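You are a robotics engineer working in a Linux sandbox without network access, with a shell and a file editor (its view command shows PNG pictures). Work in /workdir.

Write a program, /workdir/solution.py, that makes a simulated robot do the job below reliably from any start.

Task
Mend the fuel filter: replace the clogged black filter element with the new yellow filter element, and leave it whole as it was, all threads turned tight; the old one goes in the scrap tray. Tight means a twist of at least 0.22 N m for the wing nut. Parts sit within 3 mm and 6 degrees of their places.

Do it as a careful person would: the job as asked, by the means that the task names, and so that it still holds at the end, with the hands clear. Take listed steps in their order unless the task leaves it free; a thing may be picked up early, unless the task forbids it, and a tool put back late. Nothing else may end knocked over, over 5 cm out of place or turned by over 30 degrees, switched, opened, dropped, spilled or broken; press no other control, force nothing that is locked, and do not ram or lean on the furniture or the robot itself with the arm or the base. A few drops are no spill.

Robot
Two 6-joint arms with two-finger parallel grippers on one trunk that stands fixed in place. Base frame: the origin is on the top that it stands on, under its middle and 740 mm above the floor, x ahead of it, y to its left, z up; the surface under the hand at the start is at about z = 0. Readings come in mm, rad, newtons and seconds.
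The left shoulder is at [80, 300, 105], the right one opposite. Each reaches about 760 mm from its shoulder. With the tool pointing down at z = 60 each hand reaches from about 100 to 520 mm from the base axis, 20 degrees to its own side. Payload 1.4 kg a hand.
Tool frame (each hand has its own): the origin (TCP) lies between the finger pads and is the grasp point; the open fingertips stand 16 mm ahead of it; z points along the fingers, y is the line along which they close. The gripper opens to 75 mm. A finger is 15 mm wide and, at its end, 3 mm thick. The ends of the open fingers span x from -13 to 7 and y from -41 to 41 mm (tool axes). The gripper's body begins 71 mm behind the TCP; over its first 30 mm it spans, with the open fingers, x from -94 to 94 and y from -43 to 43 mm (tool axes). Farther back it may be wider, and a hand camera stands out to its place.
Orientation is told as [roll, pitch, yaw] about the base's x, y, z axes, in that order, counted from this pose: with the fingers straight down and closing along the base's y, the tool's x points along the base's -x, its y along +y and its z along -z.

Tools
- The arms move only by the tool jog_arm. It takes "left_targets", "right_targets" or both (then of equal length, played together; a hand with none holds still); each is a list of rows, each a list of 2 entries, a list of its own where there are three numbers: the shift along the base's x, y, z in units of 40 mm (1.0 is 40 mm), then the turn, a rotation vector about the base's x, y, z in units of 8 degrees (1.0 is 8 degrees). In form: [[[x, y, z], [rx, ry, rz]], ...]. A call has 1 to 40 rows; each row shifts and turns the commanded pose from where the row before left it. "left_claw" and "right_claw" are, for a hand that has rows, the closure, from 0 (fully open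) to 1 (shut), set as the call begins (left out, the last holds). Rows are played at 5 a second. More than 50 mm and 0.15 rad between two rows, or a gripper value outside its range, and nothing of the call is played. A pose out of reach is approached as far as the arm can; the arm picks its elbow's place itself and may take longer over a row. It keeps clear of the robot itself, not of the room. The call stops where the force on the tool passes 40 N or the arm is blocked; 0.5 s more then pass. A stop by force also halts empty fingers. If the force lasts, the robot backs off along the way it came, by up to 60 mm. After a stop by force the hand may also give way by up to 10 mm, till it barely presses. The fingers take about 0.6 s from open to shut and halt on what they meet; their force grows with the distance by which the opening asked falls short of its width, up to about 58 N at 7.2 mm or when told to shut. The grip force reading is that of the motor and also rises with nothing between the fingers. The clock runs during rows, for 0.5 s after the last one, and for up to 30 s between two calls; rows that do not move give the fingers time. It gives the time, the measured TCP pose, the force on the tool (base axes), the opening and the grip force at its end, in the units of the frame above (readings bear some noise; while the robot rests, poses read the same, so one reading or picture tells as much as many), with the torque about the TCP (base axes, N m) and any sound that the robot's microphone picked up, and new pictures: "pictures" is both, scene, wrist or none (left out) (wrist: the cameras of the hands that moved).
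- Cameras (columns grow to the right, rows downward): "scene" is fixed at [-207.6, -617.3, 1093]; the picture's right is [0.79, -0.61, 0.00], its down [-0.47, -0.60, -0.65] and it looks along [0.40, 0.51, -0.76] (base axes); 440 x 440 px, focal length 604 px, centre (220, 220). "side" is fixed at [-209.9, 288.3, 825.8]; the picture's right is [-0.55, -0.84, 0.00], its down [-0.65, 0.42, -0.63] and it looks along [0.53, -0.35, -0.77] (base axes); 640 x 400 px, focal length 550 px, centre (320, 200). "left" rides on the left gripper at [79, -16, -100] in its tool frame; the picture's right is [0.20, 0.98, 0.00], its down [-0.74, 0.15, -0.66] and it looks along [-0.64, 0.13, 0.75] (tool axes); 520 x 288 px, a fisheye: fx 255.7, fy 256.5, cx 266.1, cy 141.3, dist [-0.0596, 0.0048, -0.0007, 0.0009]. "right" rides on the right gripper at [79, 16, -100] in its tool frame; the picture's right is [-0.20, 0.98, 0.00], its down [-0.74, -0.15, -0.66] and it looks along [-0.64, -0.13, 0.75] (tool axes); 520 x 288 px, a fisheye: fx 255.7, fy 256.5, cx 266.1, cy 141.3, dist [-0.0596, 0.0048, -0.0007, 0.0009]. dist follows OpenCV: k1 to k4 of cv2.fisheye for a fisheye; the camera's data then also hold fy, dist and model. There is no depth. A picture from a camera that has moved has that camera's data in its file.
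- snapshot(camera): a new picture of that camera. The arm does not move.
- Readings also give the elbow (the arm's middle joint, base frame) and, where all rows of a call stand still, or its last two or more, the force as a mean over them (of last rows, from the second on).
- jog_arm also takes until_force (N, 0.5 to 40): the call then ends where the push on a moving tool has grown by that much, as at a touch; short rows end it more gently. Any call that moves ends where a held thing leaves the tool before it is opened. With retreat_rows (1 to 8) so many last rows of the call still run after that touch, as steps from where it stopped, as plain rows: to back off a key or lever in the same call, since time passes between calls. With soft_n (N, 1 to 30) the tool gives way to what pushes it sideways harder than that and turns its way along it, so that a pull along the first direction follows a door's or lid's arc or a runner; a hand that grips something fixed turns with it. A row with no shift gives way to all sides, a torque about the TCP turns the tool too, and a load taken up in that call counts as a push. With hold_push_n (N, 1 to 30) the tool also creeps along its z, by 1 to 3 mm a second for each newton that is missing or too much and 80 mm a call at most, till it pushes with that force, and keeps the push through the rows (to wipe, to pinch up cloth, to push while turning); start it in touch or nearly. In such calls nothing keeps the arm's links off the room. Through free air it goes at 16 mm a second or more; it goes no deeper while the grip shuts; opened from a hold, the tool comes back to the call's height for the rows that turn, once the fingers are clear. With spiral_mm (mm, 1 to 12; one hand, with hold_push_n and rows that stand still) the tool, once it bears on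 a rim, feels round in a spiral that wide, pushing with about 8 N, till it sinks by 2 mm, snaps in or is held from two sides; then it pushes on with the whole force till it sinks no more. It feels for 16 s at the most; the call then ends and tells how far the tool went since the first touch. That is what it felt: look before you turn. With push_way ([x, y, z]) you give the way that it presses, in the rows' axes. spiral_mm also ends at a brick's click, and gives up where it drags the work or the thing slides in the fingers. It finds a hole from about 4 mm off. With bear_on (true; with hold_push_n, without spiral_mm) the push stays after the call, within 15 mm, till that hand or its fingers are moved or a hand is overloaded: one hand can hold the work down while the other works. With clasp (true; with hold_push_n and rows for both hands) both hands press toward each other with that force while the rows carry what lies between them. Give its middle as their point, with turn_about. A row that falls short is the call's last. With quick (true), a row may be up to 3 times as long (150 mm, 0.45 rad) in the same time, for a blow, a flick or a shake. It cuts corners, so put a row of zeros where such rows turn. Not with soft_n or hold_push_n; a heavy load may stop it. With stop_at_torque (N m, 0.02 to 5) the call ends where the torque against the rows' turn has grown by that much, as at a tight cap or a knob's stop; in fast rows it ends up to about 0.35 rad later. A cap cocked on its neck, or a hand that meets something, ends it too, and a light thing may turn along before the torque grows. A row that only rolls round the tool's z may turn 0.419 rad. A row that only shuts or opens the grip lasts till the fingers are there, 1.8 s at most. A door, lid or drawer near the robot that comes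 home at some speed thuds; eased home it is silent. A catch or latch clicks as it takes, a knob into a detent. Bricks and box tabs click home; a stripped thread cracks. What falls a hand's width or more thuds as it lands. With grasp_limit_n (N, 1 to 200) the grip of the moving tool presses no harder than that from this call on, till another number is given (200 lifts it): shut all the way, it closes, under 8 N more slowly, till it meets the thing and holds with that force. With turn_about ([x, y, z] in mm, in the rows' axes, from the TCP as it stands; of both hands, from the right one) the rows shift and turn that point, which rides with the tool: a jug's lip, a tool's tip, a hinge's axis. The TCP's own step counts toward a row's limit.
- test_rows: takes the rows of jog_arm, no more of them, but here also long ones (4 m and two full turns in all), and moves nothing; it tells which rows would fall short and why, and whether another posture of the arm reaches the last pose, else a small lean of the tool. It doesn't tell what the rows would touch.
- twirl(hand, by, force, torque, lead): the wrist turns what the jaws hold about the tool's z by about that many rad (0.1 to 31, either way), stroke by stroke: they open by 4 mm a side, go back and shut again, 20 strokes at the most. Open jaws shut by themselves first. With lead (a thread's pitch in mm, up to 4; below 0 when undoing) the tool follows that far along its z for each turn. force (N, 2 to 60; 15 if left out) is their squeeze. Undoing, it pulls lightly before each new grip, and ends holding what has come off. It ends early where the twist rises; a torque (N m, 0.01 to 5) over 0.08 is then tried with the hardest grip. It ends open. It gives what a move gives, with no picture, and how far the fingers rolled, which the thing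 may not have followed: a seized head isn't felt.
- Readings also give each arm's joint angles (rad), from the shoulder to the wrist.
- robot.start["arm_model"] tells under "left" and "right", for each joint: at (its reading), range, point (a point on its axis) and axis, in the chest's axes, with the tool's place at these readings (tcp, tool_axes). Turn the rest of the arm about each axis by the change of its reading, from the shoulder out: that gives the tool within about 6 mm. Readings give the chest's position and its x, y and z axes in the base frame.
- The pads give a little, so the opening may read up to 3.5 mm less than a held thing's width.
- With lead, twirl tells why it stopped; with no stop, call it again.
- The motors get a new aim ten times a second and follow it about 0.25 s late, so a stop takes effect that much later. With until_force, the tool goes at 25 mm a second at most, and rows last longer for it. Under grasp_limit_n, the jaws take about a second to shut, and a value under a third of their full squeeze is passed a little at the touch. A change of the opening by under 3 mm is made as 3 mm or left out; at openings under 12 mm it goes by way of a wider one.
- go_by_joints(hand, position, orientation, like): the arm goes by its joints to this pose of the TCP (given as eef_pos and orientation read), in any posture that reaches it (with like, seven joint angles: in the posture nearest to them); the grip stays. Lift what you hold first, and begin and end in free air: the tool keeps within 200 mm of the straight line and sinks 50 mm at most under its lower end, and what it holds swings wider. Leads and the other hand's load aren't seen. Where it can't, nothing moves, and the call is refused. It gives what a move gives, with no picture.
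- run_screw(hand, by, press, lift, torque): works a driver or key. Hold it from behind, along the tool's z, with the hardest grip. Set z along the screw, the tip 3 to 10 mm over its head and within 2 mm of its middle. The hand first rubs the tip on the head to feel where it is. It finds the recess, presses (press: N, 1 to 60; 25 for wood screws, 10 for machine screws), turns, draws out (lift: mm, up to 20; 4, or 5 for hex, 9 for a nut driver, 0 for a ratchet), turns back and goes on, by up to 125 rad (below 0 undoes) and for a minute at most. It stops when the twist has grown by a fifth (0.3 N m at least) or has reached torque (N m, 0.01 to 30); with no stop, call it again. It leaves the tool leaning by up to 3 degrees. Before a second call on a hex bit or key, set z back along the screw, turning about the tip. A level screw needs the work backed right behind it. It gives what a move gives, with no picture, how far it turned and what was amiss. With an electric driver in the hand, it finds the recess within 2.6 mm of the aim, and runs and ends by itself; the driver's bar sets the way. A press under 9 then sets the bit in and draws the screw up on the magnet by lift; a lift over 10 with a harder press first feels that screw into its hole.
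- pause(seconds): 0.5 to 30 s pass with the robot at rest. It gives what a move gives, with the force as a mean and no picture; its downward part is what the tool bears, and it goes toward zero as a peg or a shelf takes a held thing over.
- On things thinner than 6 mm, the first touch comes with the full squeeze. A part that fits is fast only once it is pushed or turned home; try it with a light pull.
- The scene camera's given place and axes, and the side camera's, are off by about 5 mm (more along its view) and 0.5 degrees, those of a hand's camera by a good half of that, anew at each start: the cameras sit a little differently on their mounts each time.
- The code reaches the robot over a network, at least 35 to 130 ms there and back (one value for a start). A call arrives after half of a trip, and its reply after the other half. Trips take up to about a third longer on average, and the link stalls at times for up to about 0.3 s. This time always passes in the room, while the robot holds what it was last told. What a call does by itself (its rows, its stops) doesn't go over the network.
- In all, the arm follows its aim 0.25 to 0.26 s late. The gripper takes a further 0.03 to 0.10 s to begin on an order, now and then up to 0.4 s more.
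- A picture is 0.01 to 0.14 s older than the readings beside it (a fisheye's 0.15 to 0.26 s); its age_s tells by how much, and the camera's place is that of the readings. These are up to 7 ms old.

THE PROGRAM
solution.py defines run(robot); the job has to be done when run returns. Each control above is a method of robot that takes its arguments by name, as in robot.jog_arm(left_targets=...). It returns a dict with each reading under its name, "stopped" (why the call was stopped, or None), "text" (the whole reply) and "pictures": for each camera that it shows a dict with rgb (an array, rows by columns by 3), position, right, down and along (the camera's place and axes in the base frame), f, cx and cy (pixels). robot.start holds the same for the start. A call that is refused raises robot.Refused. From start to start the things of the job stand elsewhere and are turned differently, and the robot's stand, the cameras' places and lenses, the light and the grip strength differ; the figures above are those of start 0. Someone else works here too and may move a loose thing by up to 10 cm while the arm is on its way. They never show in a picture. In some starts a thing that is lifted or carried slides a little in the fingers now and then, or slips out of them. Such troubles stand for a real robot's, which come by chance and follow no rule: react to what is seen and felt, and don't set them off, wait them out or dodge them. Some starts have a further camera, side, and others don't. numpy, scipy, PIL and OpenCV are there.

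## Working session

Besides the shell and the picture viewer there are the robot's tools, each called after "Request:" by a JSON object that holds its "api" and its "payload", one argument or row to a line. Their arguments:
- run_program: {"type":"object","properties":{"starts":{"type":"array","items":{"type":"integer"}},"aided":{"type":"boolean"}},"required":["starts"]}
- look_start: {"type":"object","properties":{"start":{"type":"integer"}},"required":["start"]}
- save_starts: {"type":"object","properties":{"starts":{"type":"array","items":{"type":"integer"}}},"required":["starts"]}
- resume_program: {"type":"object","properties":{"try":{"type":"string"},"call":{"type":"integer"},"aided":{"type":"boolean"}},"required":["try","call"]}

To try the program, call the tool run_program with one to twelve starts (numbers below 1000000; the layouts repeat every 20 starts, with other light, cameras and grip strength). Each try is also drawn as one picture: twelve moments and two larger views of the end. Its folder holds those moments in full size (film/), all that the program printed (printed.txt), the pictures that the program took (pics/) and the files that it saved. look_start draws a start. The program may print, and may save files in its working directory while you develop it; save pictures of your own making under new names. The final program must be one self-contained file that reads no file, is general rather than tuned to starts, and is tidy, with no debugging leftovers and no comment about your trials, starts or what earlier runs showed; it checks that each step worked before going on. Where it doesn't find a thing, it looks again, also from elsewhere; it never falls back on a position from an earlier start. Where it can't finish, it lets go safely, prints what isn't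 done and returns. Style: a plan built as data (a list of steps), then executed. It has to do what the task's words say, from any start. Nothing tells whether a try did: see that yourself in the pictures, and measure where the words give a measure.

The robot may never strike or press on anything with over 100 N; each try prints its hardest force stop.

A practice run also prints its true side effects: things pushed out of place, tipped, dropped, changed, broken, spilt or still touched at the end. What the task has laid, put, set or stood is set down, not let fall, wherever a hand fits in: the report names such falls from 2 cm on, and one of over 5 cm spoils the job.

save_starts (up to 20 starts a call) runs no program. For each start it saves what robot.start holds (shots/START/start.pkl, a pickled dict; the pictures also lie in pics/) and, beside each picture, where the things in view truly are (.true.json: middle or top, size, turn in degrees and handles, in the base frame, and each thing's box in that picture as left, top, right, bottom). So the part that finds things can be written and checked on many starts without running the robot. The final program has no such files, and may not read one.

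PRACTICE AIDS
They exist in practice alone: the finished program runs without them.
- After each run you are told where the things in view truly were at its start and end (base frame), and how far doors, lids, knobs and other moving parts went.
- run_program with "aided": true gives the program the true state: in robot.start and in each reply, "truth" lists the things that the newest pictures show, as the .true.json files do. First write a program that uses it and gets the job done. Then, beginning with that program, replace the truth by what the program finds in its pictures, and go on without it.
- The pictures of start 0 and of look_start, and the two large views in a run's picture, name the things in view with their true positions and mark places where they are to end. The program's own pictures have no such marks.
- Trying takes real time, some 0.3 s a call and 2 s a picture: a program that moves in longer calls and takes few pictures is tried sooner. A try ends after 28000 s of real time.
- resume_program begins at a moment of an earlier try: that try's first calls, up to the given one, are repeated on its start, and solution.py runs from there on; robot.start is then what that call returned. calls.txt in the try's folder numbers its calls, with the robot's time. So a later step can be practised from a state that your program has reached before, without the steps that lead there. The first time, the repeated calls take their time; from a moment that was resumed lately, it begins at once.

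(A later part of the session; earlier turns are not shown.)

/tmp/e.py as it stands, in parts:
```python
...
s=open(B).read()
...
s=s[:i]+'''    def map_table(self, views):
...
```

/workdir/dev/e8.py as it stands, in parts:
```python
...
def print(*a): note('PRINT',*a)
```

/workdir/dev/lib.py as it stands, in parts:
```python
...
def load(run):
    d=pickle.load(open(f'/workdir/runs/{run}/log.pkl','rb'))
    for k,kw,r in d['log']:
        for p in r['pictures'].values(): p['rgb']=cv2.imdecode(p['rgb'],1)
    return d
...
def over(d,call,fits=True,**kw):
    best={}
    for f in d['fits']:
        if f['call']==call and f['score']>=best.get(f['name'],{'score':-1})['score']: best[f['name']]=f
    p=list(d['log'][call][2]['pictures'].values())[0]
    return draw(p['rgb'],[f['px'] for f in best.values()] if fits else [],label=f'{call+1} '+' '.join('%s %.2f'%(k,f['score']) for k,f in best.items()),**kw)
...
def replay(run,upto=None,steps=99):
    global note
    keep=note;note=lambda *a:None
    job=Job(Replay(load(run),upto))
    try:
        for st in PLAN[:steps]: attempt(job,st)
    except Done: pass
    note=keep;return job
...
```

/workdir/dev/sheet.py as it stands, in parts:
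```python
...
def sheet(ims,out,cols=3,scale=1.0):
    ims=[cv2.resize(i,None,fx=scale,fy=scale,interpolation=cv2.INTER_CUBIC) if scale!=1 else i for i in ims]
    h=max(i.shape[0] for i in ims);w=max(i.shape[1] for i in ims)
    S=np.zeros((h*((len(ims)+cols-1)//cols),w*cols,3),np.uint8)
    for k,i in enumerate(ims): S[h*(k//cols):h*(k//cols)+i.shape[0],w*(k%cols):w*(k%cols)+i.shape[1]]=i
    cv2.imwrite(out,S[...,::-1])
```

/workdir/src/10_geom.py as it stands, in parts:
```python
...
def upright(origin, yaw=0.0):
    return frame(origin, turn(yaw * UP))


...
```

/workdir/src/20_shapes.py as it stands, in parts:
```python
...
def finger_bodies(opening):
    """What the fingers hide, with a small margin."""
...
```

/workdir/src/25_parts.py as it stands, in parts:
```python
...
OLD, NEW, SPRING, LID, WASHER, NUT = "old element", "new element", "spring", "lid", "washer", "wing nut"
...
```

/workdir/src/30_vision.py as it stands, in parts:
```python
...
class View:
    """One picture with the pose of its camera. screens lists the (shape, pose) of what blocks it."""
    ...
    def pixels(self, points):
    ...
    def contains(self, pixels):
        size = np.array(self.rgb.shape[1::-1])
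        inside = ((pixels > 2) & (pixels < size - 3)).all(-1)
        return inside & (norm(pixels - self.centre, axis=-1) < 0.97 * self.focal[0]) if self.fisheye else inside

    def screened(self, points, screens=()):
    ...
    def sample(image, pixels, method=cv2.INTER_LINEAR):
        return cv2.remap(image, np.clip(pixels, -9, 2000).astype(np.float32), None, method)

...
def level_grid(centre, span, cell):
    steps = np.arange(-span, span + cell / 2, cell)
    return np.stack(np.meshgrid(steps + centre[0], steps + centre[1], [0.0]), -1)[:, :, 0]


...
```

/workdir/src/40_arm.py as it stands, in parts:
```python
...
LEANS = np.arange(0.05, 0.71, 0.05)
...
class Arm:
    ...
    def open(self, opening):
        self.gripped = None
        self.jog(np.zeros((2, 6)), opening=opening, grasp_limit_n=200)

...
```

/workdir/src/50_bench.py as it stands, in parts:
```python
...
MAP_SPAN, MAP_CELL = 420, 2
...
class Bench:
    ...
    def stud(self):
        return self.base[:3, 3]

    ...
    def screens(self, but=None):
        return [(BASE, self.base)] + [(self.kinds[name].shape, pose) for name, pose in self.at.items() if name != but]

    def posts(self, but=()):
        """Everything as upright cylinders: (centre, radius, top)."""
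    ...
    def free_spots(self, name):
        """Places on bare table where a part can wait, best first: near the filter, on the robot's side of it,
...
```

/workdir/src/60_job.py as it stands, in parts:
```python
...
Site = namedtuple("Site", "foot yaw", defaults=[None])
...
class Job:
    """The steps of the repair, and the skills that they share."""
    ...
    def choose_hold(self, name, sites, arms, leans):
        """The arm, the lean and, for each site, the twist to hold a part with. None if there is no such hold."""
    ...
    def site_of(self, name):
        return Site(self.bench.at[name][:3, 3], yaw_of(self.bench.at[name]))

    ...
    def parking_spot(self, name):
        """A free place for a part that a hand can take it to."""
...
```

```bash
cd /workdir && cat dev/sheet.py; cat > /tmp/a.py <<'E'
exec(open('dev/lib.py').read())
d=load('025_start57')
ims=[]
for c in (478,480,484,486,488,498):
    ims+=[over(d,c,fits=False,box=(215,50,335,170),k=3.3)]
for c in (478,480,484,486,488,498):
    ims+=[over(d,c,box=(215,50,335,170),k=3.3)]
sheet(ims[:3]+ims[6:9]+ims[3:6]+ims[9:],'/tmp/s.png',cols=3) if 0 else cv2.imwrite('/tmp/s.png',np.vstack([np.hstack(ims[1:5]),np.hstack(ims[7:11]),np.hstack([ims[0],ims[6],ims[5],ims[11]])])[...,::-1])
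E
python3 /tmp/a.py; grep -l "hardest" runs/0{1[5-9],2}*/out.txt; grep -h "stopped in.*force" runs/*/out.txt | cut -c1-200 | head -20
```

```text
import sys,pickle,numpy as np,cv2
def sheet(ims,out,cols=3,scale=1.0):
    ims=[cv2.resize(i,None,fx=scale,fy=scale,interpolation=cv2.INTER_CUBIC) if scale!=1 else i for i in ims]
    h=max(i.shape[0] for i in ims);w=max(i.shape[1] for i in ims)
    S=np.zeros((h*((len(ims)+cols-1)//cols),w*cols,3),np.uint8)
    for k,i in enumerate(ims): S[h*(k//cols):h*(k//cols)+i.shape[0],w*(k%cols):w*(k%cols)+i.shape[1]]=i
    cv2.imwrite(out,S[...,::-1])
runs/016_start18/out.txt
runs/025_start57/out.txt
[180]    >> ['stops so far: 1, the hardest at 45 N', 'stopped in row 14 (right hand): the force on the tool passed its limit at 45 N (the readings are from after the stop); the commanded pose is now t
<run_path>.Trouble: the right arm was stopped: stopped in row 14 (right hand): the force on the tool passed its limit at 45 N (the readings are from after the stop); the commanded pose is now the meas
[443]    >> ['stops so far: 1, the hardest at 40 N', 'stopped in row 35 (left hand): the force on the tool passed its limit at 40 N (the readings are from after the stop); the commanded pose is now th
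[493]    >> ['stops so far: 1, the hardest at 299 N', 'stopped in row 19 (left hand): the force on the tool passed its limit at 299 N (the readings are from after the stop); the commanded pose is now 
```

View /tmp/s.png

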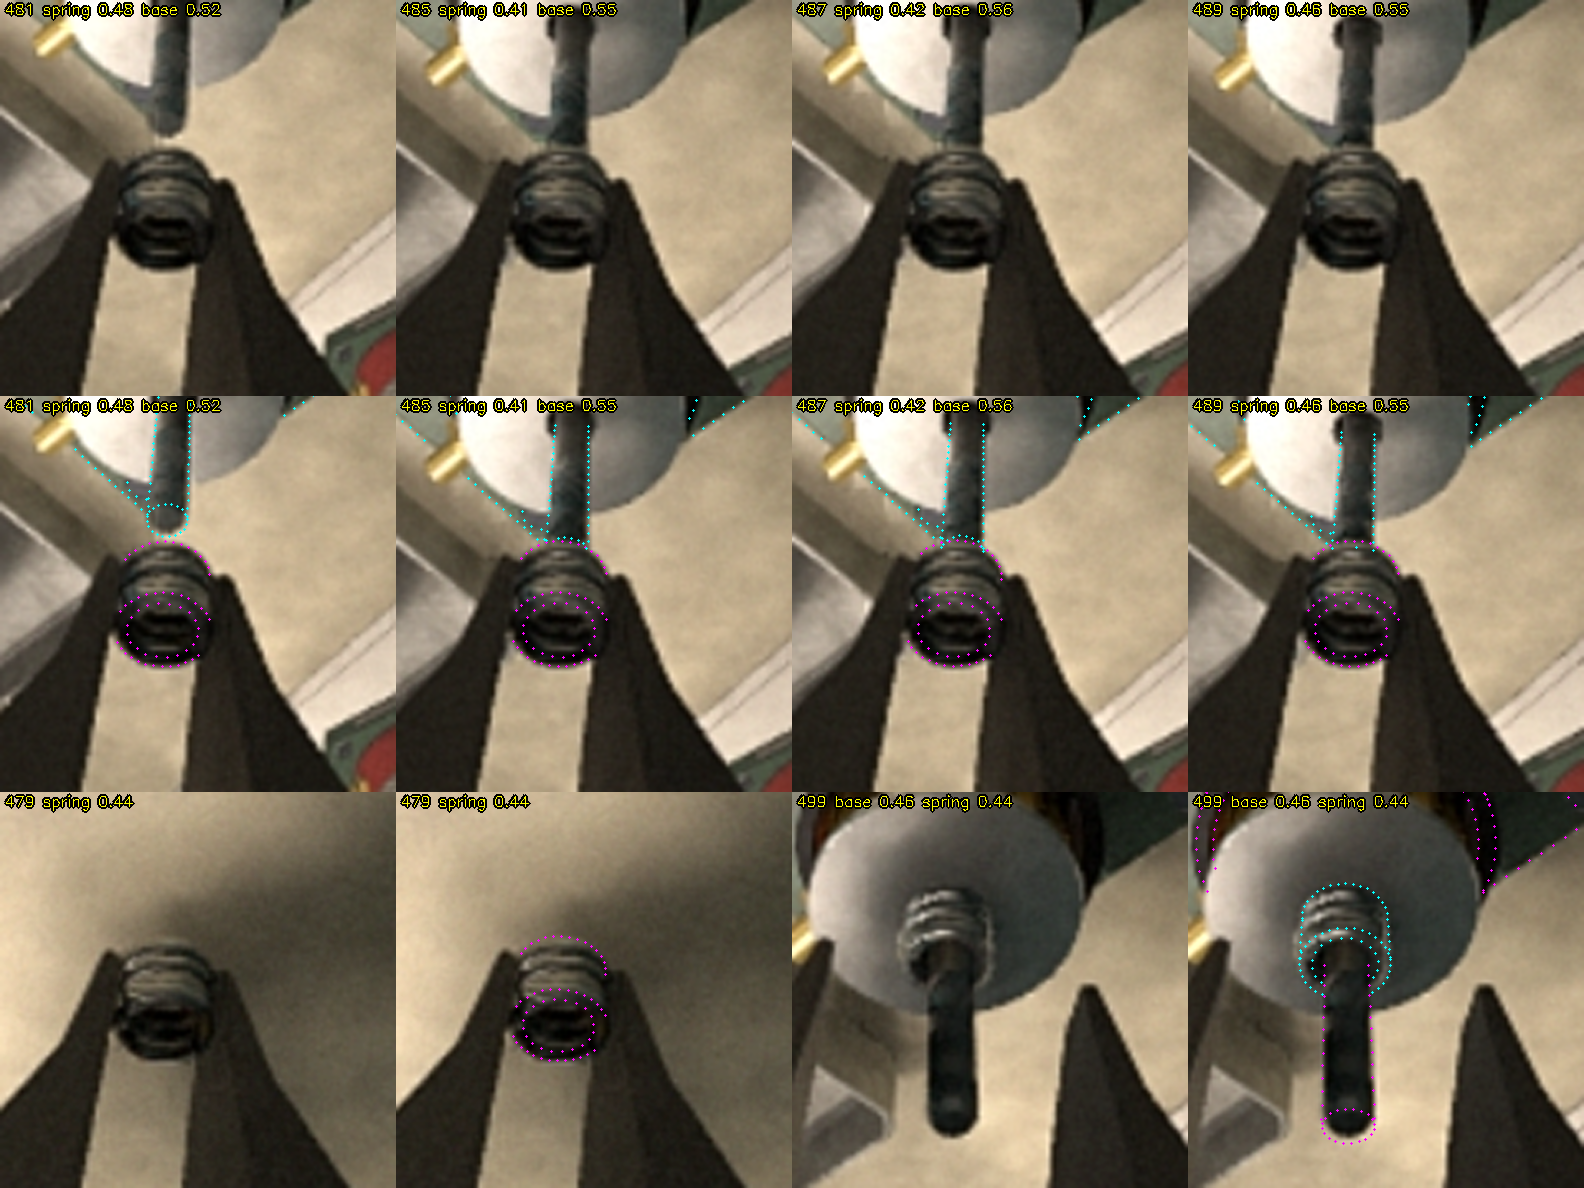

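```bash
cd /workdir && grep -h -B3 -A1 " spiral " runs/0{1[6-9],2}*/out.txt | grep -E "spiral|enter|went" | sed 's/  */ /g' | cut -c1-120 | paste - - - | head -40; grep -h " enter " runs/02*/out.txt | awk '{printf "%.0f\n",$3}' | sort -n | uniq -c | tr '\n' ';'; echo; grep -h " first " runs/02*/out.txt | grep -v went | awk '{printf "%.0f\n",$3}' | sort -n | uniq -c | tr '\n' ';'
cat > /tmp/a.py <<'E'
import pickle,glob,numpy as np
np.set_printoptions(precision=1,suppress=True,linewidth=200)
L=[]
for f in sorted(glob.glob('runs/02[25]*/log.pkl')):
    d=pickle.load(open(f,'rb'));prev=d['start']
    for i,(k,kw,r) in enumerate(d['log']):
        if k!='jog_arm': continue
        s='left' if 'left_targets' in kw else 'right'
        sh=np.array(kw[s+'_targets'])[:,0].sum(0)*40
        got=np.array(r[s+'_eef_pos'])-prev[s+'_eef_pos'];prev=r
        if sh[2]<-8 and np.hypot(*sh[:2])<15: L.append((f[5:16],i+1,sh[2],got[2]-sh[2],len(kw[s+'_targets'])))
a=np.array([l[2:] for l in L])
pace=-a[:,0]/(a[:,2]-1)
for lo,hi in((0,2.05),(2.05,3.05),(3.05,5.05),(5.05,8.1),(8.1,30)):
    m=(pace>lo)&(pace<=hi);print(lo,hi,m.sum(),np.percentile(a[m,1],[0,5,25,50,75,95,99,100]))
print([l for l in L if l[3]>7])
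E
python3 /tmp/a.py
```

```text
[391] enter -1.96 [0.8, -0.5, 3.1] [-0.42 0.18 4.1 ]	[392] >> ['the left tool went since the first touch: [1.9, -0.2, -19.9]', 'stopped in row 2 (left hand): it sank and bea	[392] spiral -21.38
[491] enter -2.23 [2.9, -5.0, 4.3] [-0.61 0.42 3.8 ]	[492] >> ['the left tool went since the first touch: [0.0, -0.8, 0.0]']	[492] spiral -3.70
      1 -9;      6 -8;     19 -7;     27 -6;     18 -5;      2 -4;      2 -3;      1 -2;
      1 -9;      6 -8;     14 -7;     27 -6;     19 -5;      5 -4;      3 -3;      1 -2;0 2.05 97 [-3.9 -2.2 -1.2 -0.2  0.4  1.8  2.8  2.8]
2.05 3.05 180 [-1.8 -0.9 -0.1  0.8  2.1  4.2  6.7  8.2]
3.05 5.05 37 [-3.1 -2.8 -1.3 -0.1  0.5  1.5  5.3  7.1]
5.05 8.1 227 [-3.2 -1.8  0.   1.1  2.5  3.8 14.1 22.2]
8.1 30 122 [-6.3 -2.6  0.9  1.9  2.7  4.6  5.6  7.6]
[('022_start45', 240, np.float64(-16.39883562830164), np.float64(7.89883562830164), 7), ('022_start48', 216, np.float64(-16.182033013730177), np.float64(8.182033013730177), 7), ('025_start59', 404, np.float64(-60.11033921142054), np.float64(7.610339211420538), 7), ('025_start59', 486, np.float64(-30.168284415945948), np.float64(7.0682844159459535), 7), ('025_start59', 499, np.float64(-30.17908133760459), np.float64(16.67908133760459), 6), ('025_start59', 512, np.float64(-30.05192886193019), np.float64(18.851928861930194), 6), ('025_start59', 524, np.float64(-30.15259604893659), np.float64(22.15259604893659), 6)]
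```

```bash
cd /workdir && awk '/STEP lay the lid/{p=1}p' runs/025_start56/out.txt | sed 's/  */ /g' | grep -Ev " self | down | grasp " | cut -c1-330 | head -50
```

```text
[202] STEP lay the lid aside
[205] spot [224.3 301.39 0. ] 0.25 [0, 0.8]
[213] hold left 0.2 [0. 0.8]
[218] settled [ 0.04 0.16 -0.64]
[219] grip lid 23.5 29.5
[222] spot [224.3 301.39 0. ] 0.2 [0.8]
[225] clutter 0.007
[229] height -0.7
[233] sight lid [ 0.4 0.18 0.4 0.16 0.07 -0.02] 0.57 312 z 0.40 yaw -168 err [ 2.7 3.1 -0.1] tilt 0/0
[233] STEP lay the spring aside
[234] >> ["left hand would fall short: row 2 (row 2: the arm would meet the robot's body; short by 27.0 mm and 0.0 rad; no clear posture reaches the last pose from here; it does with the tool turned by [0.244, 0.105, 0.0] rad about the base axes)"]
[235] >> ["left hand would fall short: row 1, 2 (row 1: the arm would meet the robot's body; short by 145.0 mm and 1.902 rad; no clear posture reaches the last pose from here; it does with the tool turned by [0.244, 0.105, -0.017] rad about the base axes)"]
[236] >> ["left hand would fall short: row 2 (row 2: the arm would meet the robot's body; short by 24.0 mm and 0.0 rad; no clear posture reaches the last pose from here; it does with the tool turned by [0.262, 0.017, 0.017] rad about the base axes)"]
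[237] >> ["left hand would fall short: row 1, 2 (row 1: the arm would meet the robot's body; short by 142.0 mm and 1.588 rad; no clear posture reaches the last pose from here; it does with the tool turned by [0.192, -0.192, -0.017] rad about the base axes)"]
[238] >> ["left hand would fall short: row 1, 2 (row 1: the arm would meet the robot's body; short by 139.0 mm and 1.396 rad; no clear posture reaches the last pose from here; it does with the tool turned by [0.262, -0.07, -0.017] rad about the base axes)"]
[239] >> ["right hand would fall short: row 2 (row 2: the arm would meet the robot's body; short by 47.0 mm and 0.0 rad; no clear posture reaches the last pose from here)"]
[240] >> ['right hand would fall short: row 1, 2 (row 1: joint 6 at its end (1 is at the shoulder); short by 333.0 mm and 1.571 rad; no clear posture reaches the last pose from here)']
[241] >> ["left hand would fall short: row 2 (row 2: the arm would meet the robot's body; short by 32.0 mm and 0.0 rad; no clear posture reaches the last pose from here; it does with the tool turned by [0.227, 0.122, 0.017] rad about the base axes)"]
[242] >> ['left hand would fall short: row 1, 2 (row 1: joint 6 at its end (1 is at the shoulder); short by 144.0 mm and 1.868 rad; no clear posture reaches the last pose from here; it does with the tool turned by [0.244, 0.105, -0.052] rad about the base axes)']
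[243] >> ['right hand would fall short: row 2 (row 2: the arm would meet the other arm; short by 53.0 mm and 0.0 rad; no clear posture reaches the last pose from here)']
[244] >> ["left hand would fall short: row 2 (row 2: the arm would meet the robot's body; short by 35.0 mm and 0.0 rad; no clear posture reaches the last pose from here; it does with the tool turned by [0.454, 0.227, 0.087] rad about the base axes)"]
[245] >> ['left hand would fall short: row 1, 2 (row 1: joint 6 at its end (1 is at the shoulder); short by 143.0 mm and 1.868 rad; no clear posture reaches the last pose from here; it does with the tool turned by [0.227, 0.105, -0.07] rad about the base axes)']
[245] spot [ 74.3 151.39 0. ] 0.15 [0, 0]
[246] >> ["left hand would fall short: row 2 (row 2: the arm would meet the robot's body; short by 27.0 mm and 0.0 rad; no clear posture reaches the last pose from here; it does with the tool turned by [0.244, 0.105, 0.0] rad about the base axes)"]
[247] >> ["left hand would fall short: row 1, 2 (row 1: the arm would meet the robot's body; short by 145.0 mm and 1.902 rad; no clear posture reaches the last pose from here; it does with the tool turned by [0.244, 0.105, -0.017] rad about the base axes)"]
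[248] >> ["left hand would fall short: row 2 (row 2: the arm would meet the robot's body; short by 24.0 mm and 0.0 rad; no clear posture reaches the last pose from here; it does with the tool turned by [0.262, 0.017, 0.017] rad about the base axes)"]
[249] >> ["left hand would fall short: row 1, 2 (row 1: the arm would meet the robot's body; short by 142.0 mm and 1.588 rad; no clear posture reaches the last pose from here; it does with the tool turned by [0.192, -0.192, -0.017] rad about the base axes)"]
[250] >> ["left hand would fall short: row 1, 2 (row 1: the arm would meet the robot's body; short by 139.0 mm and 1.396 rad; no clear posture reaches the last pose from here; it does with the tool turned by [0.262, -0.07, -0.017] rad about the base axes)"]
[251] >> ["right hand would fall short: row 2 (row 2: the arm would meet the robot's body; short by 47.0 mm and 0.0 rad; no clear posture reaches the last pose from here)"]
[252] >> ['right hand would fall short: row 1, 2 (row 1: joint 6 at its end (1 is at the shoulder); short by 333.0 mm and 1.571 rad; no clear posture reaches the last pose from here)']
[253] >> ["left hand would fall short: row 2 (row 2: the arm would meet the robot's body; short by 30.0 mm and 0.0 rad; no clear posture reaches the last pose from here; it does with the tool turned by [0.227, 0.122, 0.017] rad about the base axes)"]
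[254] >> ["left hand would fall short: row 1, 2 (row 1: the arm would meet the robot's body; short by 143.0 mm and 1.868 rad; no clear posture reaches the last pose from here; it does with the tool turned by [0.244, 0.105, -0.035] rad about the base axes)"]
[255] >> ["left hand would fall short: row 2 (row 2: the arm would meet the robot's body; short by 24.0 mm and 0.0 rad; no clear posture reaches the last pose from here; it does with the tool turned by [0.175, 0.192, 0.017] rad about the base axes)"]
[256] >> ["left hand would fall short: row 1, 2 (row 1: the arm would meet the robot's body; short by 140.0 mm and 1.571 rad; no clear posture reaches the last pose from here; it does with the tool turned by [0.262, 0.0, -0.035] rad about the base axes)"]
[257] >> ["left hand would fall short: row 1, 2 (row 1: the arm would meet the robot's body; short by 137.0 mm and 1.361 rad; no clear posture reaches the last pose from here; it does with the tool turned by [0.244, -0.07, -0.035] rad about the base axes)"]
[258] >> ["right hand would fall short: row 2 (row 2: the arm would meet the robot's body; short by 47.0 mm and 0.0 rad; no clear posture reaches the last pose from here)"]
[259] >> ["left hand would fall short: row 2 (row 2: the arm would meet the robot's body; short by 32.0 mm and 0.0 rad; no clear posture reaches the last pose from here; it does with the tool turned by [0.227, 0.122, 0.017] rad about the base axes)"]
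[260] >> ['left hand would fall short: row 1, 2 (row 1: joint 6 at its end (1 is at the shoulder); short by 144.0 mm and 1.868 rad; no clear posture reaches the last pose from here; it does with the tool turned by [0.244, 0.105, -0.052] rad about the base axes)']
[261] >> ['right hand would fall short: row 2 (row 2: the arm would meet the other arm; short by 53.0 mm and 0.0 rad; no clear posture reaches the last pose from here)']
[262] >> ["left hand would fall short: row 2 (row 2: the arm would meet the robot's body; short by 33.0 mm and 0.0 rad; no clear posture reaches the last pose from here; it does with the tool turned by [0.244, -0.087, 0.052] rad about the base axes)"]
[263] >> ['left hand would fall short: row 1, 2 (row 1: joint 6 at its end (1 is at the shoulder); short by 143.0 mm and 1.868 rad; no clear posture reaches the last pose from here; it does with the tool turned by [0.227, 0.105, -0.052] rad about the base axes)']
[264] >> ["left hand would fall short: row 2 (row 2: the arm would meet the robot's body; short by 35.0 mm and 0.0 rad; no clear posture reaches the last pose from here; it does with the tool turned by [0.454, 0.227, 0.087] rad about the base axes)"]
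[265] >> ['left hand would fall short: row 1, 2 (row 1: joint 6 at its end (1 is at the shoulder); short by 143.0 mm and 1.868 rad; no clear posture reaches the last pose from here; it does with the tool turned by [0.227, 0.105, -0.07] rad about the base axes)']
[267] >> ["left hand would fall short: row 2 (row 2: the arm would meet the robot's body; short by 36.0 mm and 0.0 rad; no clear posture reaches the last pose from here; it does with the tool turned by [0.454, 0.227, 0.105] rad about the base axes)"]
[268] >> ['left hand would fall short: row 1, 2 (row 1: joint 6 at its end (1 is at the shoulder); short by 143.0 mm and 1.868 rad; no clear posture reaches the last pose from here; it does with the tool turned by [0.227, 0.105, -0.087] rad about the base axes)']
[268] hold right 0.15 [0 0]
[275] settled [0.5 0.07 0.01]
[276] grip spring 15.6 28.9
[279] >> ['right hand would fall short: row 1, 2 (row 1: the arm would meet the other arm; short by 25.0 mm and 0.052 rad; no clear posture reaches the last pose from here)']
[279] spot [ 74.3 151.39 0. ] 0.14 [0]
```

View /workdir/runs/025_start56/film.png

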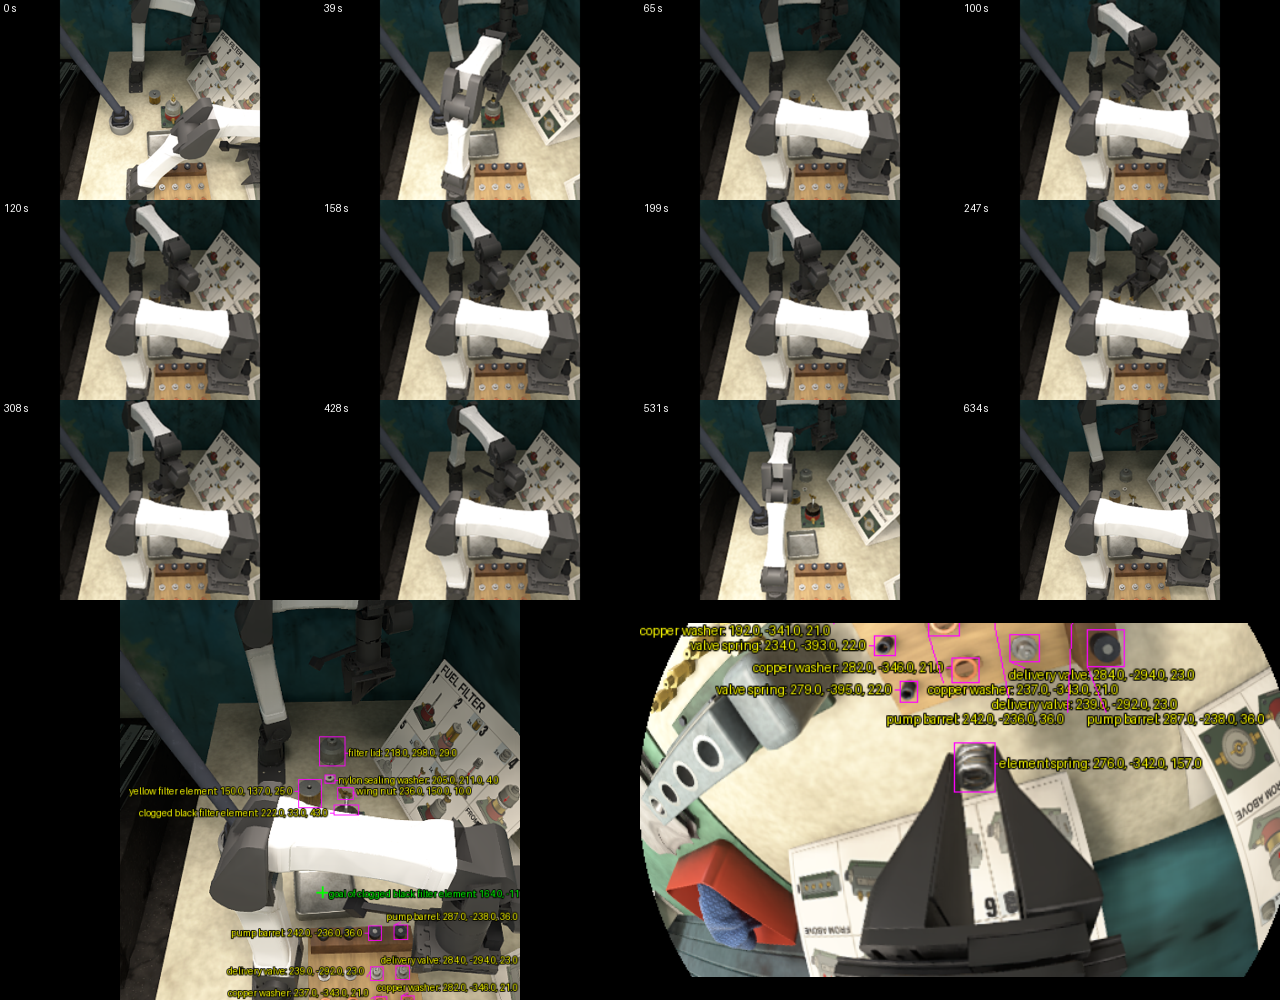

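```bash
cd /workdir && ls runs | tr '\n' ' ' | cut -c1-2500; ls dev; cat > dev/mkstates.py <<'E'
exec(open('dev/lib.py').read())
import copy
S={}
for run in sys.argv[1:]:
    try:
        job=replay(run,None,5)
    except AssertionError as e:
        print(run,'diverged',e);continue
    b=job.bench
    st=dict(base=b.base,at=b.at,busy=b.busy,arms=[(a.errors,a.joints,a.read,a.aim,a.opening) for a in job.arms],ready=[a.side for a in job.ready],start=job.robot.start,views=[(v.lens,v.pose,v.screens[0][1]) for v in job.views])
    pickle.dump(st,open(f'/tmp/st_{run}.pkl','wb'));print(run,b.stud.round())
E
(python3 dev/mkstates.py 025_start54 025_start55 025_start56 025_start57 025_start58 025_start59 022_start42 022_start43 022_start44 > /tmp/m1.txt &  python3 dev/mkstates.py 022_start45 022_start46 022_start47 022_start48 022_start49 022_start50 022_start51 022_start52 022_start53 >/tmp/m2.txt; wait); cat /tmp/m1.txt /tmp/m2.txt
```

```text
002_start0 003_start0 003_start13 003_start2 003_start9 004_start12 005_start0 006_start0 007_start0 008_start0 009_start0 009_start9 010_start0 011_start0 012_start1 012_start11 012_start4 012_start7 013_start1 014_start1 015_start10 015_start14 015_start15 015_start16 015_start3 015_start5 015_start6 015_start8 016_start17 016_start18 016_start19 016_start22 016_start25 016_start26 016_start27 016_start29 016_start30 016_start32 016_start35 016_start36 017_start25 018_start11 018_start19 018_start25 018_start27 018_start35 019_start11 019_start41 020_start0 020_start11 020_start2 020_start4 021_start0 021_start11 021_start2 021_start4 022_start42 022_start43 022_start44 022_start45 022_start46 022_start47 022_start48 022_start49 022_start50 022_start51 022_start52 022_start53 023_start11 023_start2 024_start13 024_start2 024_start7 025_start54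 025_start55 025_start56 025_start57 025_start58 025_start59 
ba.pkl
base0.py
chk.sh
e1.py
e2.py
e3.py
e4.py
e5.py
e6.py
e7.py
e8.py
e9.py
ed.py
hook.py
lib.py
mount.pkl
nut0.pkl
o.sh
ov.py
s.sh
samples.pkl
sheet.py
t1.py
t10.py
t11.py
t12.py
t13.py
t14.py
t15.py
t2.py
t3.py
t4.py
t5.py
t6.py
t7.py
t8.py
t9.py
v0.py
v1.py
025_start54 [250. -86.   0.]
025_start55 [254. -16.   0.]
025_start56 [224.  31.   0.]
025_start57 [247. -22.   0.]
025_start58 [267.  11.   0.]
025_start59 [244.  52.   0.]
022_start42 [238. -21.   0.]
022_start43 [256.  51.   0.]
022_start44 [255. -79.   0.]
022_start45 [293.   8.   0.]
022_start46 [266.  30.   0.]
022_start47 [292. 126.   0.]
022_start48 [275.  32.   0.]
022_start49 [266.  27.   0.]
022_start50 [221.  26.   0.]
022_start51 [294. -61.   0.]
022_start52 [285. -79.   0.]
022_start53 [251. -37.   0.]
```

```bash
cd /workdir && cat >> dev/lib.py <<'E'
class Fake:
    class Refused(Exception): pass
    def __init__(s,start): s.start=start;s.n=0
    def test_rows(s,**kw): s.n+=1;return {'text':'would fall short: body'}
def state(run):
    st=pickle.load(open(f'/tmp/st_{run}.pkl','rb'));job=Job(Fake(st['start']));b=job.bench
    b.base,b.at,b.busy=st['base'],st['at'],st['busy']
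    for a,v in zip(job.arms,st['arms']): a.errors,a.joints,a.read,a.aim,a.opening=v
    job.ready=[a for s in st['ready'] for a in job.arms if a.side==s];job.arm=job.ready[0]
    job.views=[View(l,p,[(finger_bodies(55),h)]) for l,p,h in st['views']]
    return job
def states(): return sorted(f[8:-4] for f in glob.glob('/tmp/st_*.pkl'))
E
cat > dev/t16.py <<'E'
exec(open('dev/lib.py').read())
note=lambda *a:None
ims=[]
for run in states():
    job=state(run);b=job.bench
    grid=level_grid(b.stud,MAP_SPAN,MAP_CELL)
    cols=[]
    for v in job.views:
        px=v.pixels(grid);ok=v.contains(px)&~v.screened(grid.reshape(-1,3)).reshape(grid.shape[:2])
        cols.append(np.where(ok[...,None],v.sample(v.rgb,px),np.nan))
    im=np.nan_to_num(np.nanmedian(cols,0)).clip(0,255).astype(np.uint8)
    im[b.busy>.1]=im[b.busy>.1]*[1,.5,.5]
    P=lambda p:tuple((((p-b.stud)[:2]+MAP_SPAN)/MAP_CELL).round().astype(int).tolist())
    for s in b.free_spots(NUT): cv2.circle(im,P(s),1,(0,160,0),-1)
    out=[]
    for n in (NUT,WASHER,LID,SPRING):
        try: s=job.parking_spot(n)
        except Trouble as e: out.append(str(e));break
        h=job.choose_hold(n,[job.site_of(n),Site(s)],job.ready,LEANS[:8]);job.arm=h.arm
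        out.append(f'{s[:2].round()} {h.arm.side[0]} {h.lean:.2f} {h.twists[1]}')
        b.at[n]=upright(s);b.stack.remove(n)
    print(run,b.stud[:2].round(),job.robot.n,out)
    for c,r,_ in b.posts(): cv2.circle(im,P(c),int(r/2),(0,0,255),1)
    im=np.ascontiguousarray(im.transpose(1,0,2)[::-1,::-1][90:-50,20:-90])
    cv2.putText(im,run,(4,14),0,.5,(255,255,0),1);ims.append(im)
sheet(ims,'/tmp/s.png',cols=5)
E
python3 -W ignore dev/t16.py
```

```text
Still running in the background as job /tmp/bash_jobs.1000/1d51b6f7e297 (pid 6731).
```

View /tmp/s.png

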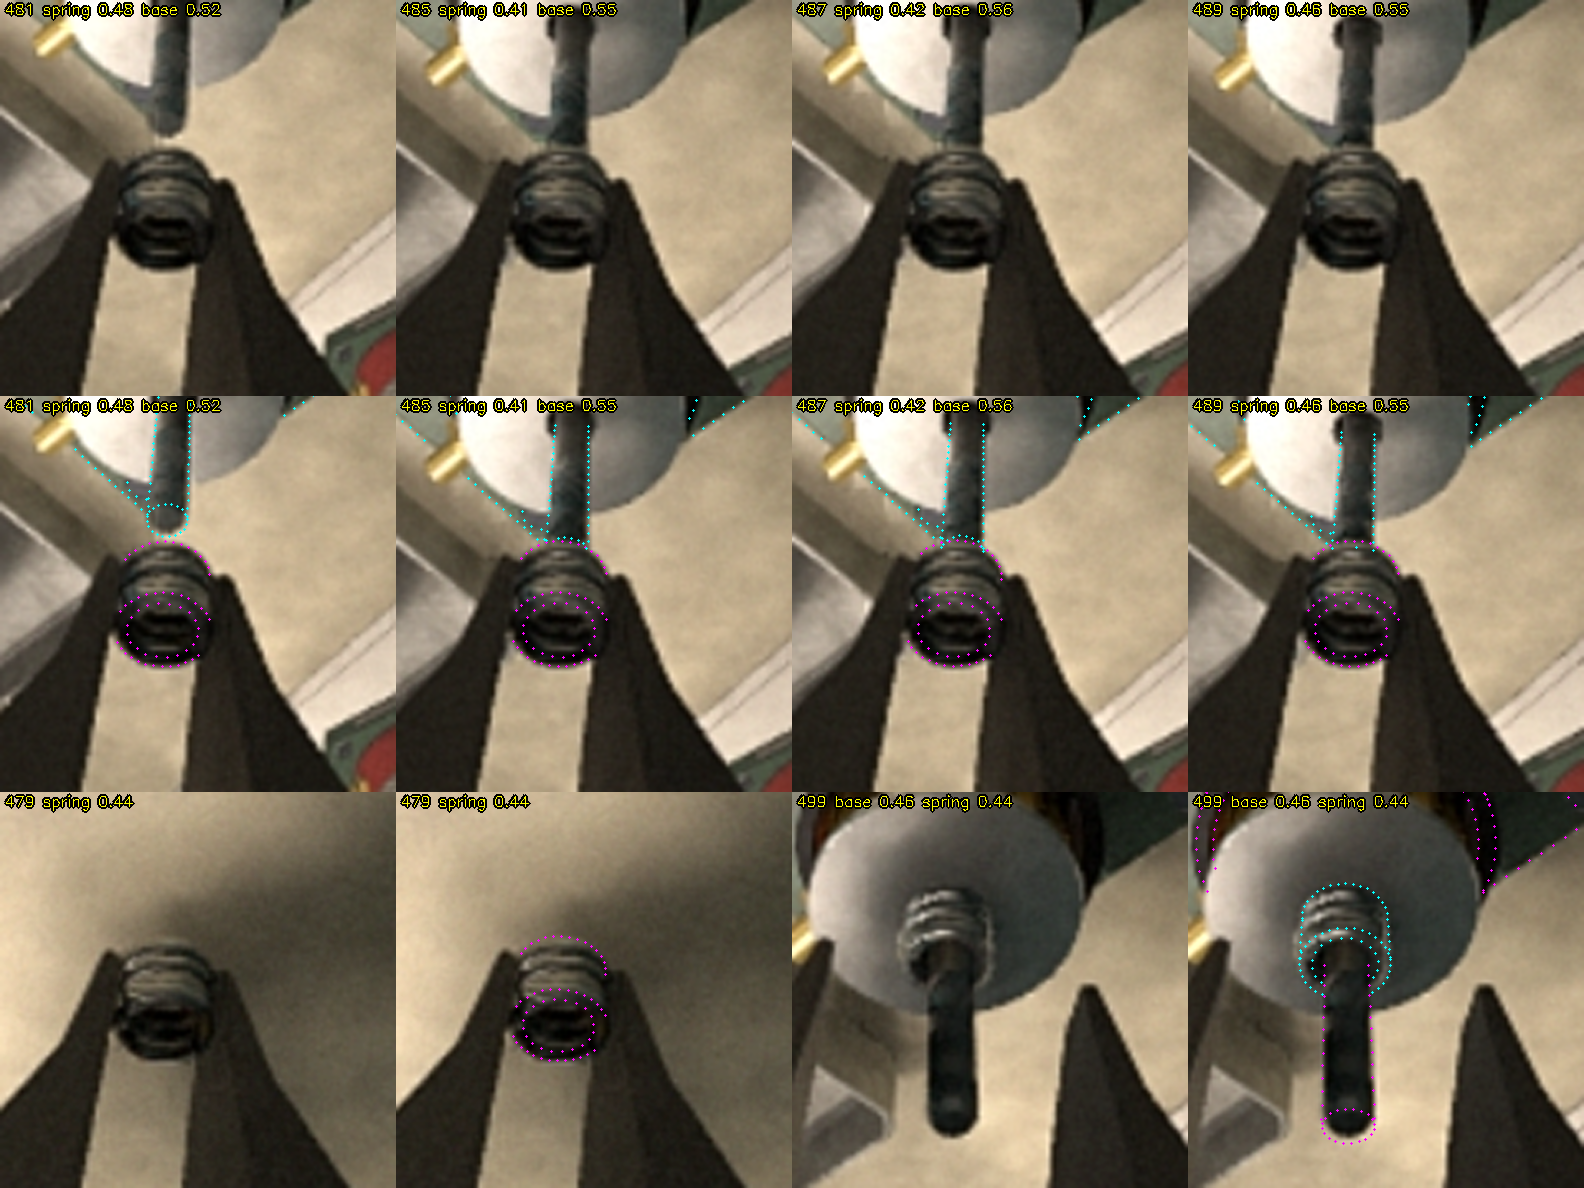

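```bash
cd /workdir && sleep 120; cat /tmp/bash_jobs.1000/1d51b6f7e297/stdout /tmp/bash_jobs.1000/1d51b6f7e297/stderr; ls /tmp/bash_jobs.1000/1d51b6f7e297; top -bn1 | head -12
```

```text
pid
stderr
stdout
waiter
top - 02:48:40 up  5:56,  0 users,  load average: 1.07, 1.16, 1.20
Tasks: 84 total, 2 running, 82 sleep, 0 d-sleep, 0 stopped, 0 zombie
%Cpu(s): 50.0 us,  0.0 sy,  0.0 ni, 47.5 id,  2.5 wa,  0.0 hi,  0.0 si,  0.0 st 
MiB Mem :   3984.7 total,   3323.6 free,    595.0 used,    305.4 buff/cache     
MiB Swap:      0.0 total,      0.0 free,      0.0 used.   3389.7 avail Mem 

  PID USER      PR  NI    VIRT    RES    SHR S  %CPU  %MEM     TIME+ COMMAND
 6735 agent     20   0  755176 298564  49400 R  99.3   7.3  11:54.06 python3.13
    1 root      10 -10   65500  13584  10048 S   5.0   0.3   1:51.66 process_a+
  819 root      20   0       0      0      0 I   5.0   0.0   1:30.54 kdamond.0
    2 root      20   0       0      0      0 S   0.0   0.0   0:00.00 kthreadd
    3 root      20   0       0      0      0 S   0.0   0.0   0:00.00 pool_work+
```

```bash
cd /workdir && kill -- -$(cat /tmp/bash_jobs.1000/1d51b6f7e297/pid); sed -i "s/return {'text':'would fall short: body'}/return {'text':''}/" dev/lib.py; time timeout 500 python3 -u -W ignore dev/t16.py
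```

```text
022_start42 [238. -21.] 11 ['[238.  99.] l 0.20 0', '[148.  -6.] l 0.15 -0.4', '[238. 189.] l 0.25 0', '[148.  54.] l 0.10 0']
022_start43 [256.  51.] 14 ['[256. 171.] l 0.05 0', '[151.  81.] l 0.05 -0.4', '[166. 171.] l 0.20 0.8', '[166.  36.] l 0.05 0']
022_start44 [255. -79.] 7 ['[240.  41.] l 0.20 0', '[150. -79.] r 0.05 0', '[210. 131.] r 0.25 0', '[165.  11.] r 0.05 -0.4']
022_start45 [293.   8.] 9 ['[293. 128.] l 0.05 0', '[218. 113.] l 0.10 0', '[233. 203.] l 0.20 0', '[203.  68.] r 0.20 0']
022_start46 [266.  30.] 22 ['[251. 150.] l 0.05 0.4', '[161.  30.] l 0.05 0', '[221. 240.] l 0.10 0.8', '[191. 165.] r 0.25 0']
022_start47 [292. 126.] 24 ['[292. 246.] l 0.05 0', '[217. 231.] l 0.05 0.8', '[187. 171.] l 0.15 0.8', '[232. 276.] l 0.05 -0.8']
022_start48 [275.  32.] 12 ['[170.  62.] r 0.10 0', '[275. 137.] l 0.10 0.4', '[140. 152.] r 0.25 0', '[200. 122.] l 0.10 0']
022_start49 [266.  27.] 16 ['[266. 147.] l 0.05 0', '[191. 132.] l 0.10 0', '[236. 237.] l 0.20 0.8', '[131. 147.] l 0.05 0.8']
022_start50 [221.  26.] 43 ['[191. 161.] l 0.10 0.8', '[131. 116.] r 0.10 0', '[221. 251.] l 0.25 0.8', '[131.  41.] l 0.10 0']
022_start51 [294. -61.] 7 ['[189. -76.] r 0.10 0.4', '[294.  59.] r 0.10 -0.4', '[174.  29.] r 0.25 0', '[249.  44.] r 0.10 -0.4']
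022_start52 [285. -79.] 9 ['[180. -94.] r 0.05 0.4', '[255.  41.] r 0.05 -0.8', '[165.  11.] r 0.20 0', '[ 120. -124.] r 0.05 0']
022_start53 [251. -37.] 11 ['[251.  83.] r 0.10 -0.4', '[161. -22.] l 0.15 -0.4', '[221. 173.] l 0.25 0', '[161.  38.] l 0.10 0']
025_start54 [250. -86.] 13 ['[250.  34.] r 0.05 -0.4', '[175.  19.] r 0.05 0', '[145. -86.] r 0.15 0', '[160.  64.] l 0.25 -0.8']
025_start55 [254. -16.] 12 ['[254. 104.] l 0.20 0', '[179.  89.] l 0.10 0', '[149. -31.] l 0.25 0', '[194. 149.] l 0.10 0']
025_start56 [224.  31.] 32 ['[239. 151.] l 0.05 0', '[134.  76.] l 0.05 -0.8', '[224. 241.] l 0.20 0.8', '[ 74. 136.] r 0.10 0']
025_start57 [247. -22.] 15 ['[157.  83.] r 0.05 0', '[247.  83.] l 0.25 -0.4', '[142.  -7.] l 0.20 0', '[172. 158.] l 0.10 0.8']
025_start58 [267.  11.] 16 ['[162.  26.] l 0.05 0', '[177. 101.] l 0.15 0', '[102. 131.] r 0.30 0', '[222. 116.] l 0.05 -0.8']
025_start59 [244.  52.] 22 ['[229. 172.] l 0.05 0.4', '[139. 127.] l 0.05 -0.4', '[244. 262.] l 0.15 0.8', '[154.  67.] r 0.20 0']
real	0m50.211s
user	1m11.275s
sys	0m0.983s
```

View /tmp/s.png

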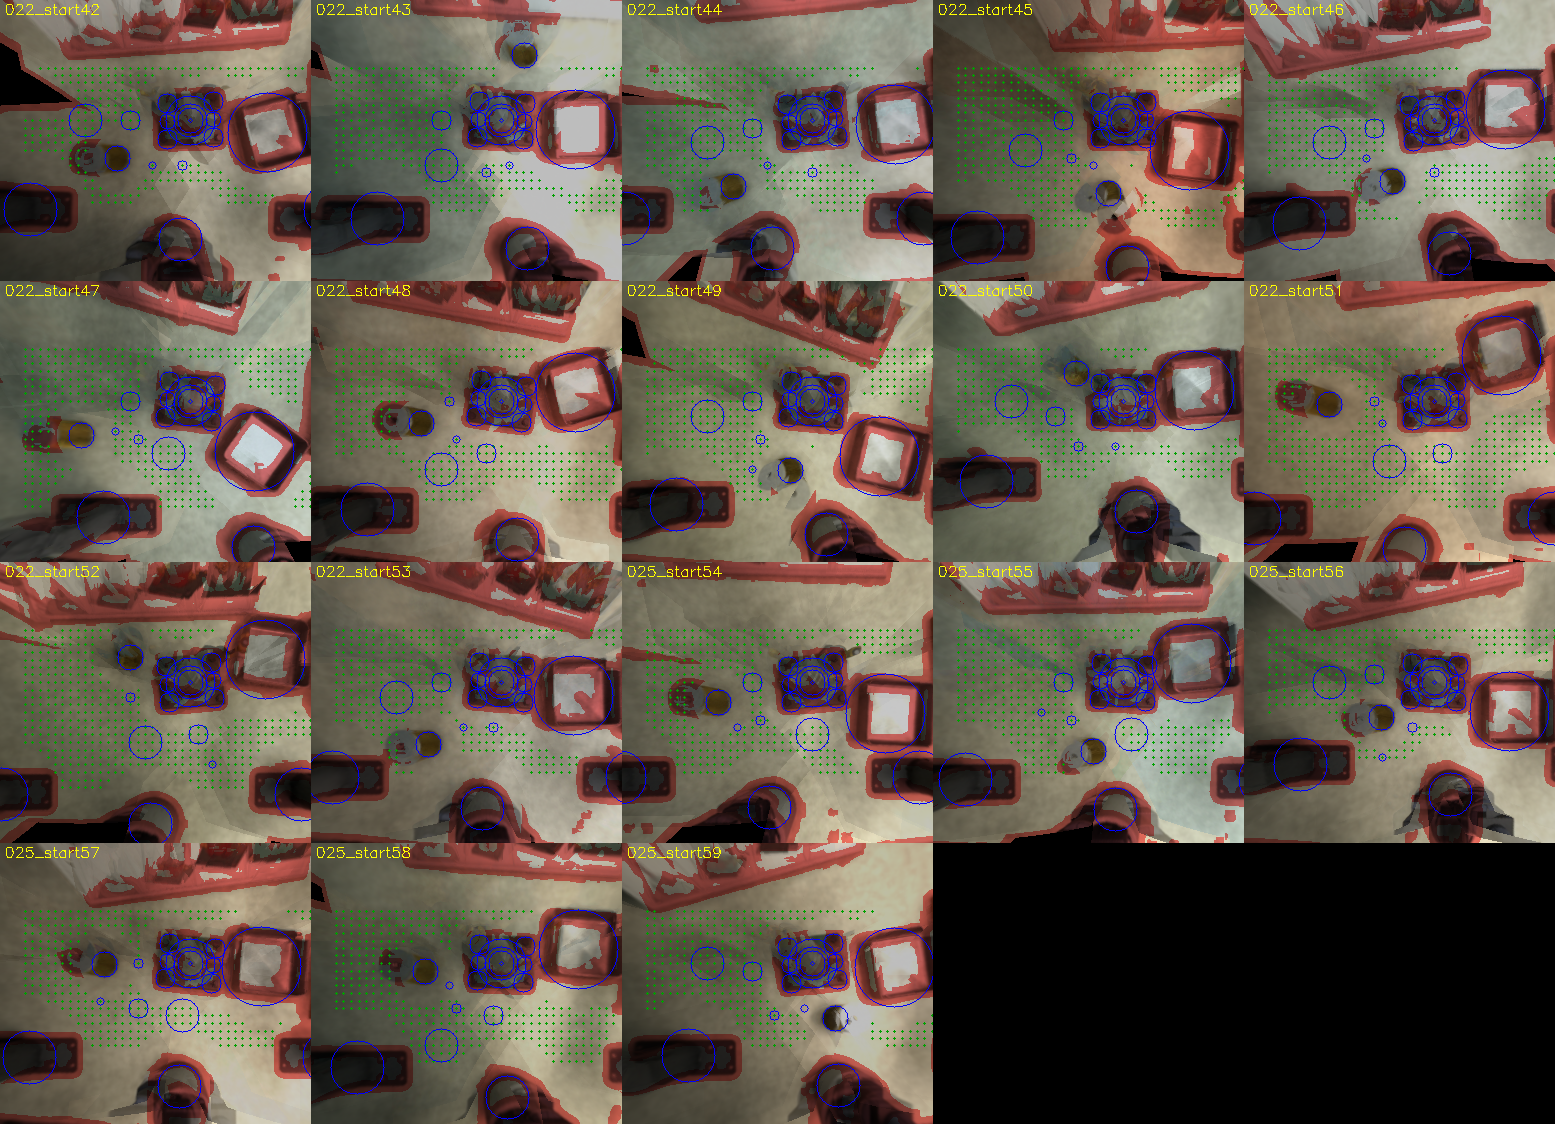

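```bash
cd /workdir && python3 - <<'E'
import json,glob
names={}
for f in glob.glob('shots/*/pics/*.true.json')+glob.glob('shots/*/*.true.json'):
    j=json.load(open(f)); j=j if isinstance(j,list) else j.get('things',j)
    for t in j: names.setdefault(t['name'],t)
for n,t in names.items():
    if not any(k in n for k in('valve','pump','copper')): print(str(t)[:200])
E
cat > /tmp/a.py <<'E'
exec(open('dev/lib.py').read())
ims=[]
for run in ('022_start49','025_start55','022_start52'):
    job=state(run)
    ims+=[job.robot.start['pictures']['scene']['rgb'][:288]]+[job.views[i].lens['rgb'] for i in (2,3)]
sheet(ims,'/tmp/s.png',cols=3)
E
python3 /tmp/a.py
```

```text
{'name': 'yellow filter element', 'centre': [389.0, 5.0, 25.0], 'size': [54.0, 54.0, 50.0], 'yaw': -119.0, 'tilt': 0, 'foot_top_z': [0.0, 50.0], 'box': [233, 223, 266, 263]}
{'name': 'filter lid', 'centre': [258.0, 49.0, 73.0], 'size': [68.0, 68.0, 57.0], 'yaw': -92.0, 'tilt': 0, 'foot_top_z': [44.0, 101.0], 'box': [276, 260, 317, 305]}
{'name': 'nylon sealing washer', 'centre': [258.0, 49.0, 105.0], 'size': [23.0, 22.0, 8.0], 'yaw': -92.0, 'tilt': 0, 'foot_top_z': [101.0, 109.0], 'box': [289, 262, 303, 275]}
{'name': 'wing nut', 'centre': [258.0, 49.0, 120.0], 'size': [41.0, 18.0, 21.0], 'yaw': -92.0, 'tilt': 0, 'foot_top_z': [109.0, 130.0], 'box': [287, 251, 304, 272]}
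{'name': 'scrap', 'top': [242.0, -98.0, 4.0], 'size': [114.0, 114.0], 'yaw': -89.0}
{'name': 'parts board', 'centre': [254.0, -296.0, 22.0], 'size': [200.0, 190.0, 44.0], 'yaw': -92.0, 'tilt': 0, 'foot_top_z': [0.0, 44.0], 'box': [323, 127, 450, 226]}
{'name': 'scrap tray', 'centre': [240.0, -164.0, 15.0], 'size': [120.0, 120.0, 30.0], 'yaw': -95.0, 'tilt': 0, 'foot_top_z': [0.0, 30.0], 'box': [310, 299, 408, 372]}
{'name': 'fuel filter leaflet', 'centre': [575.0, 220.0, 133.0], 'size': [420.0, 193.0, 265.0], 'yaw': -105.0, 'tilt': 0, 'foot_top_z': [0.0, 265.0], 'box': [425, 41, 537, 250]}
```

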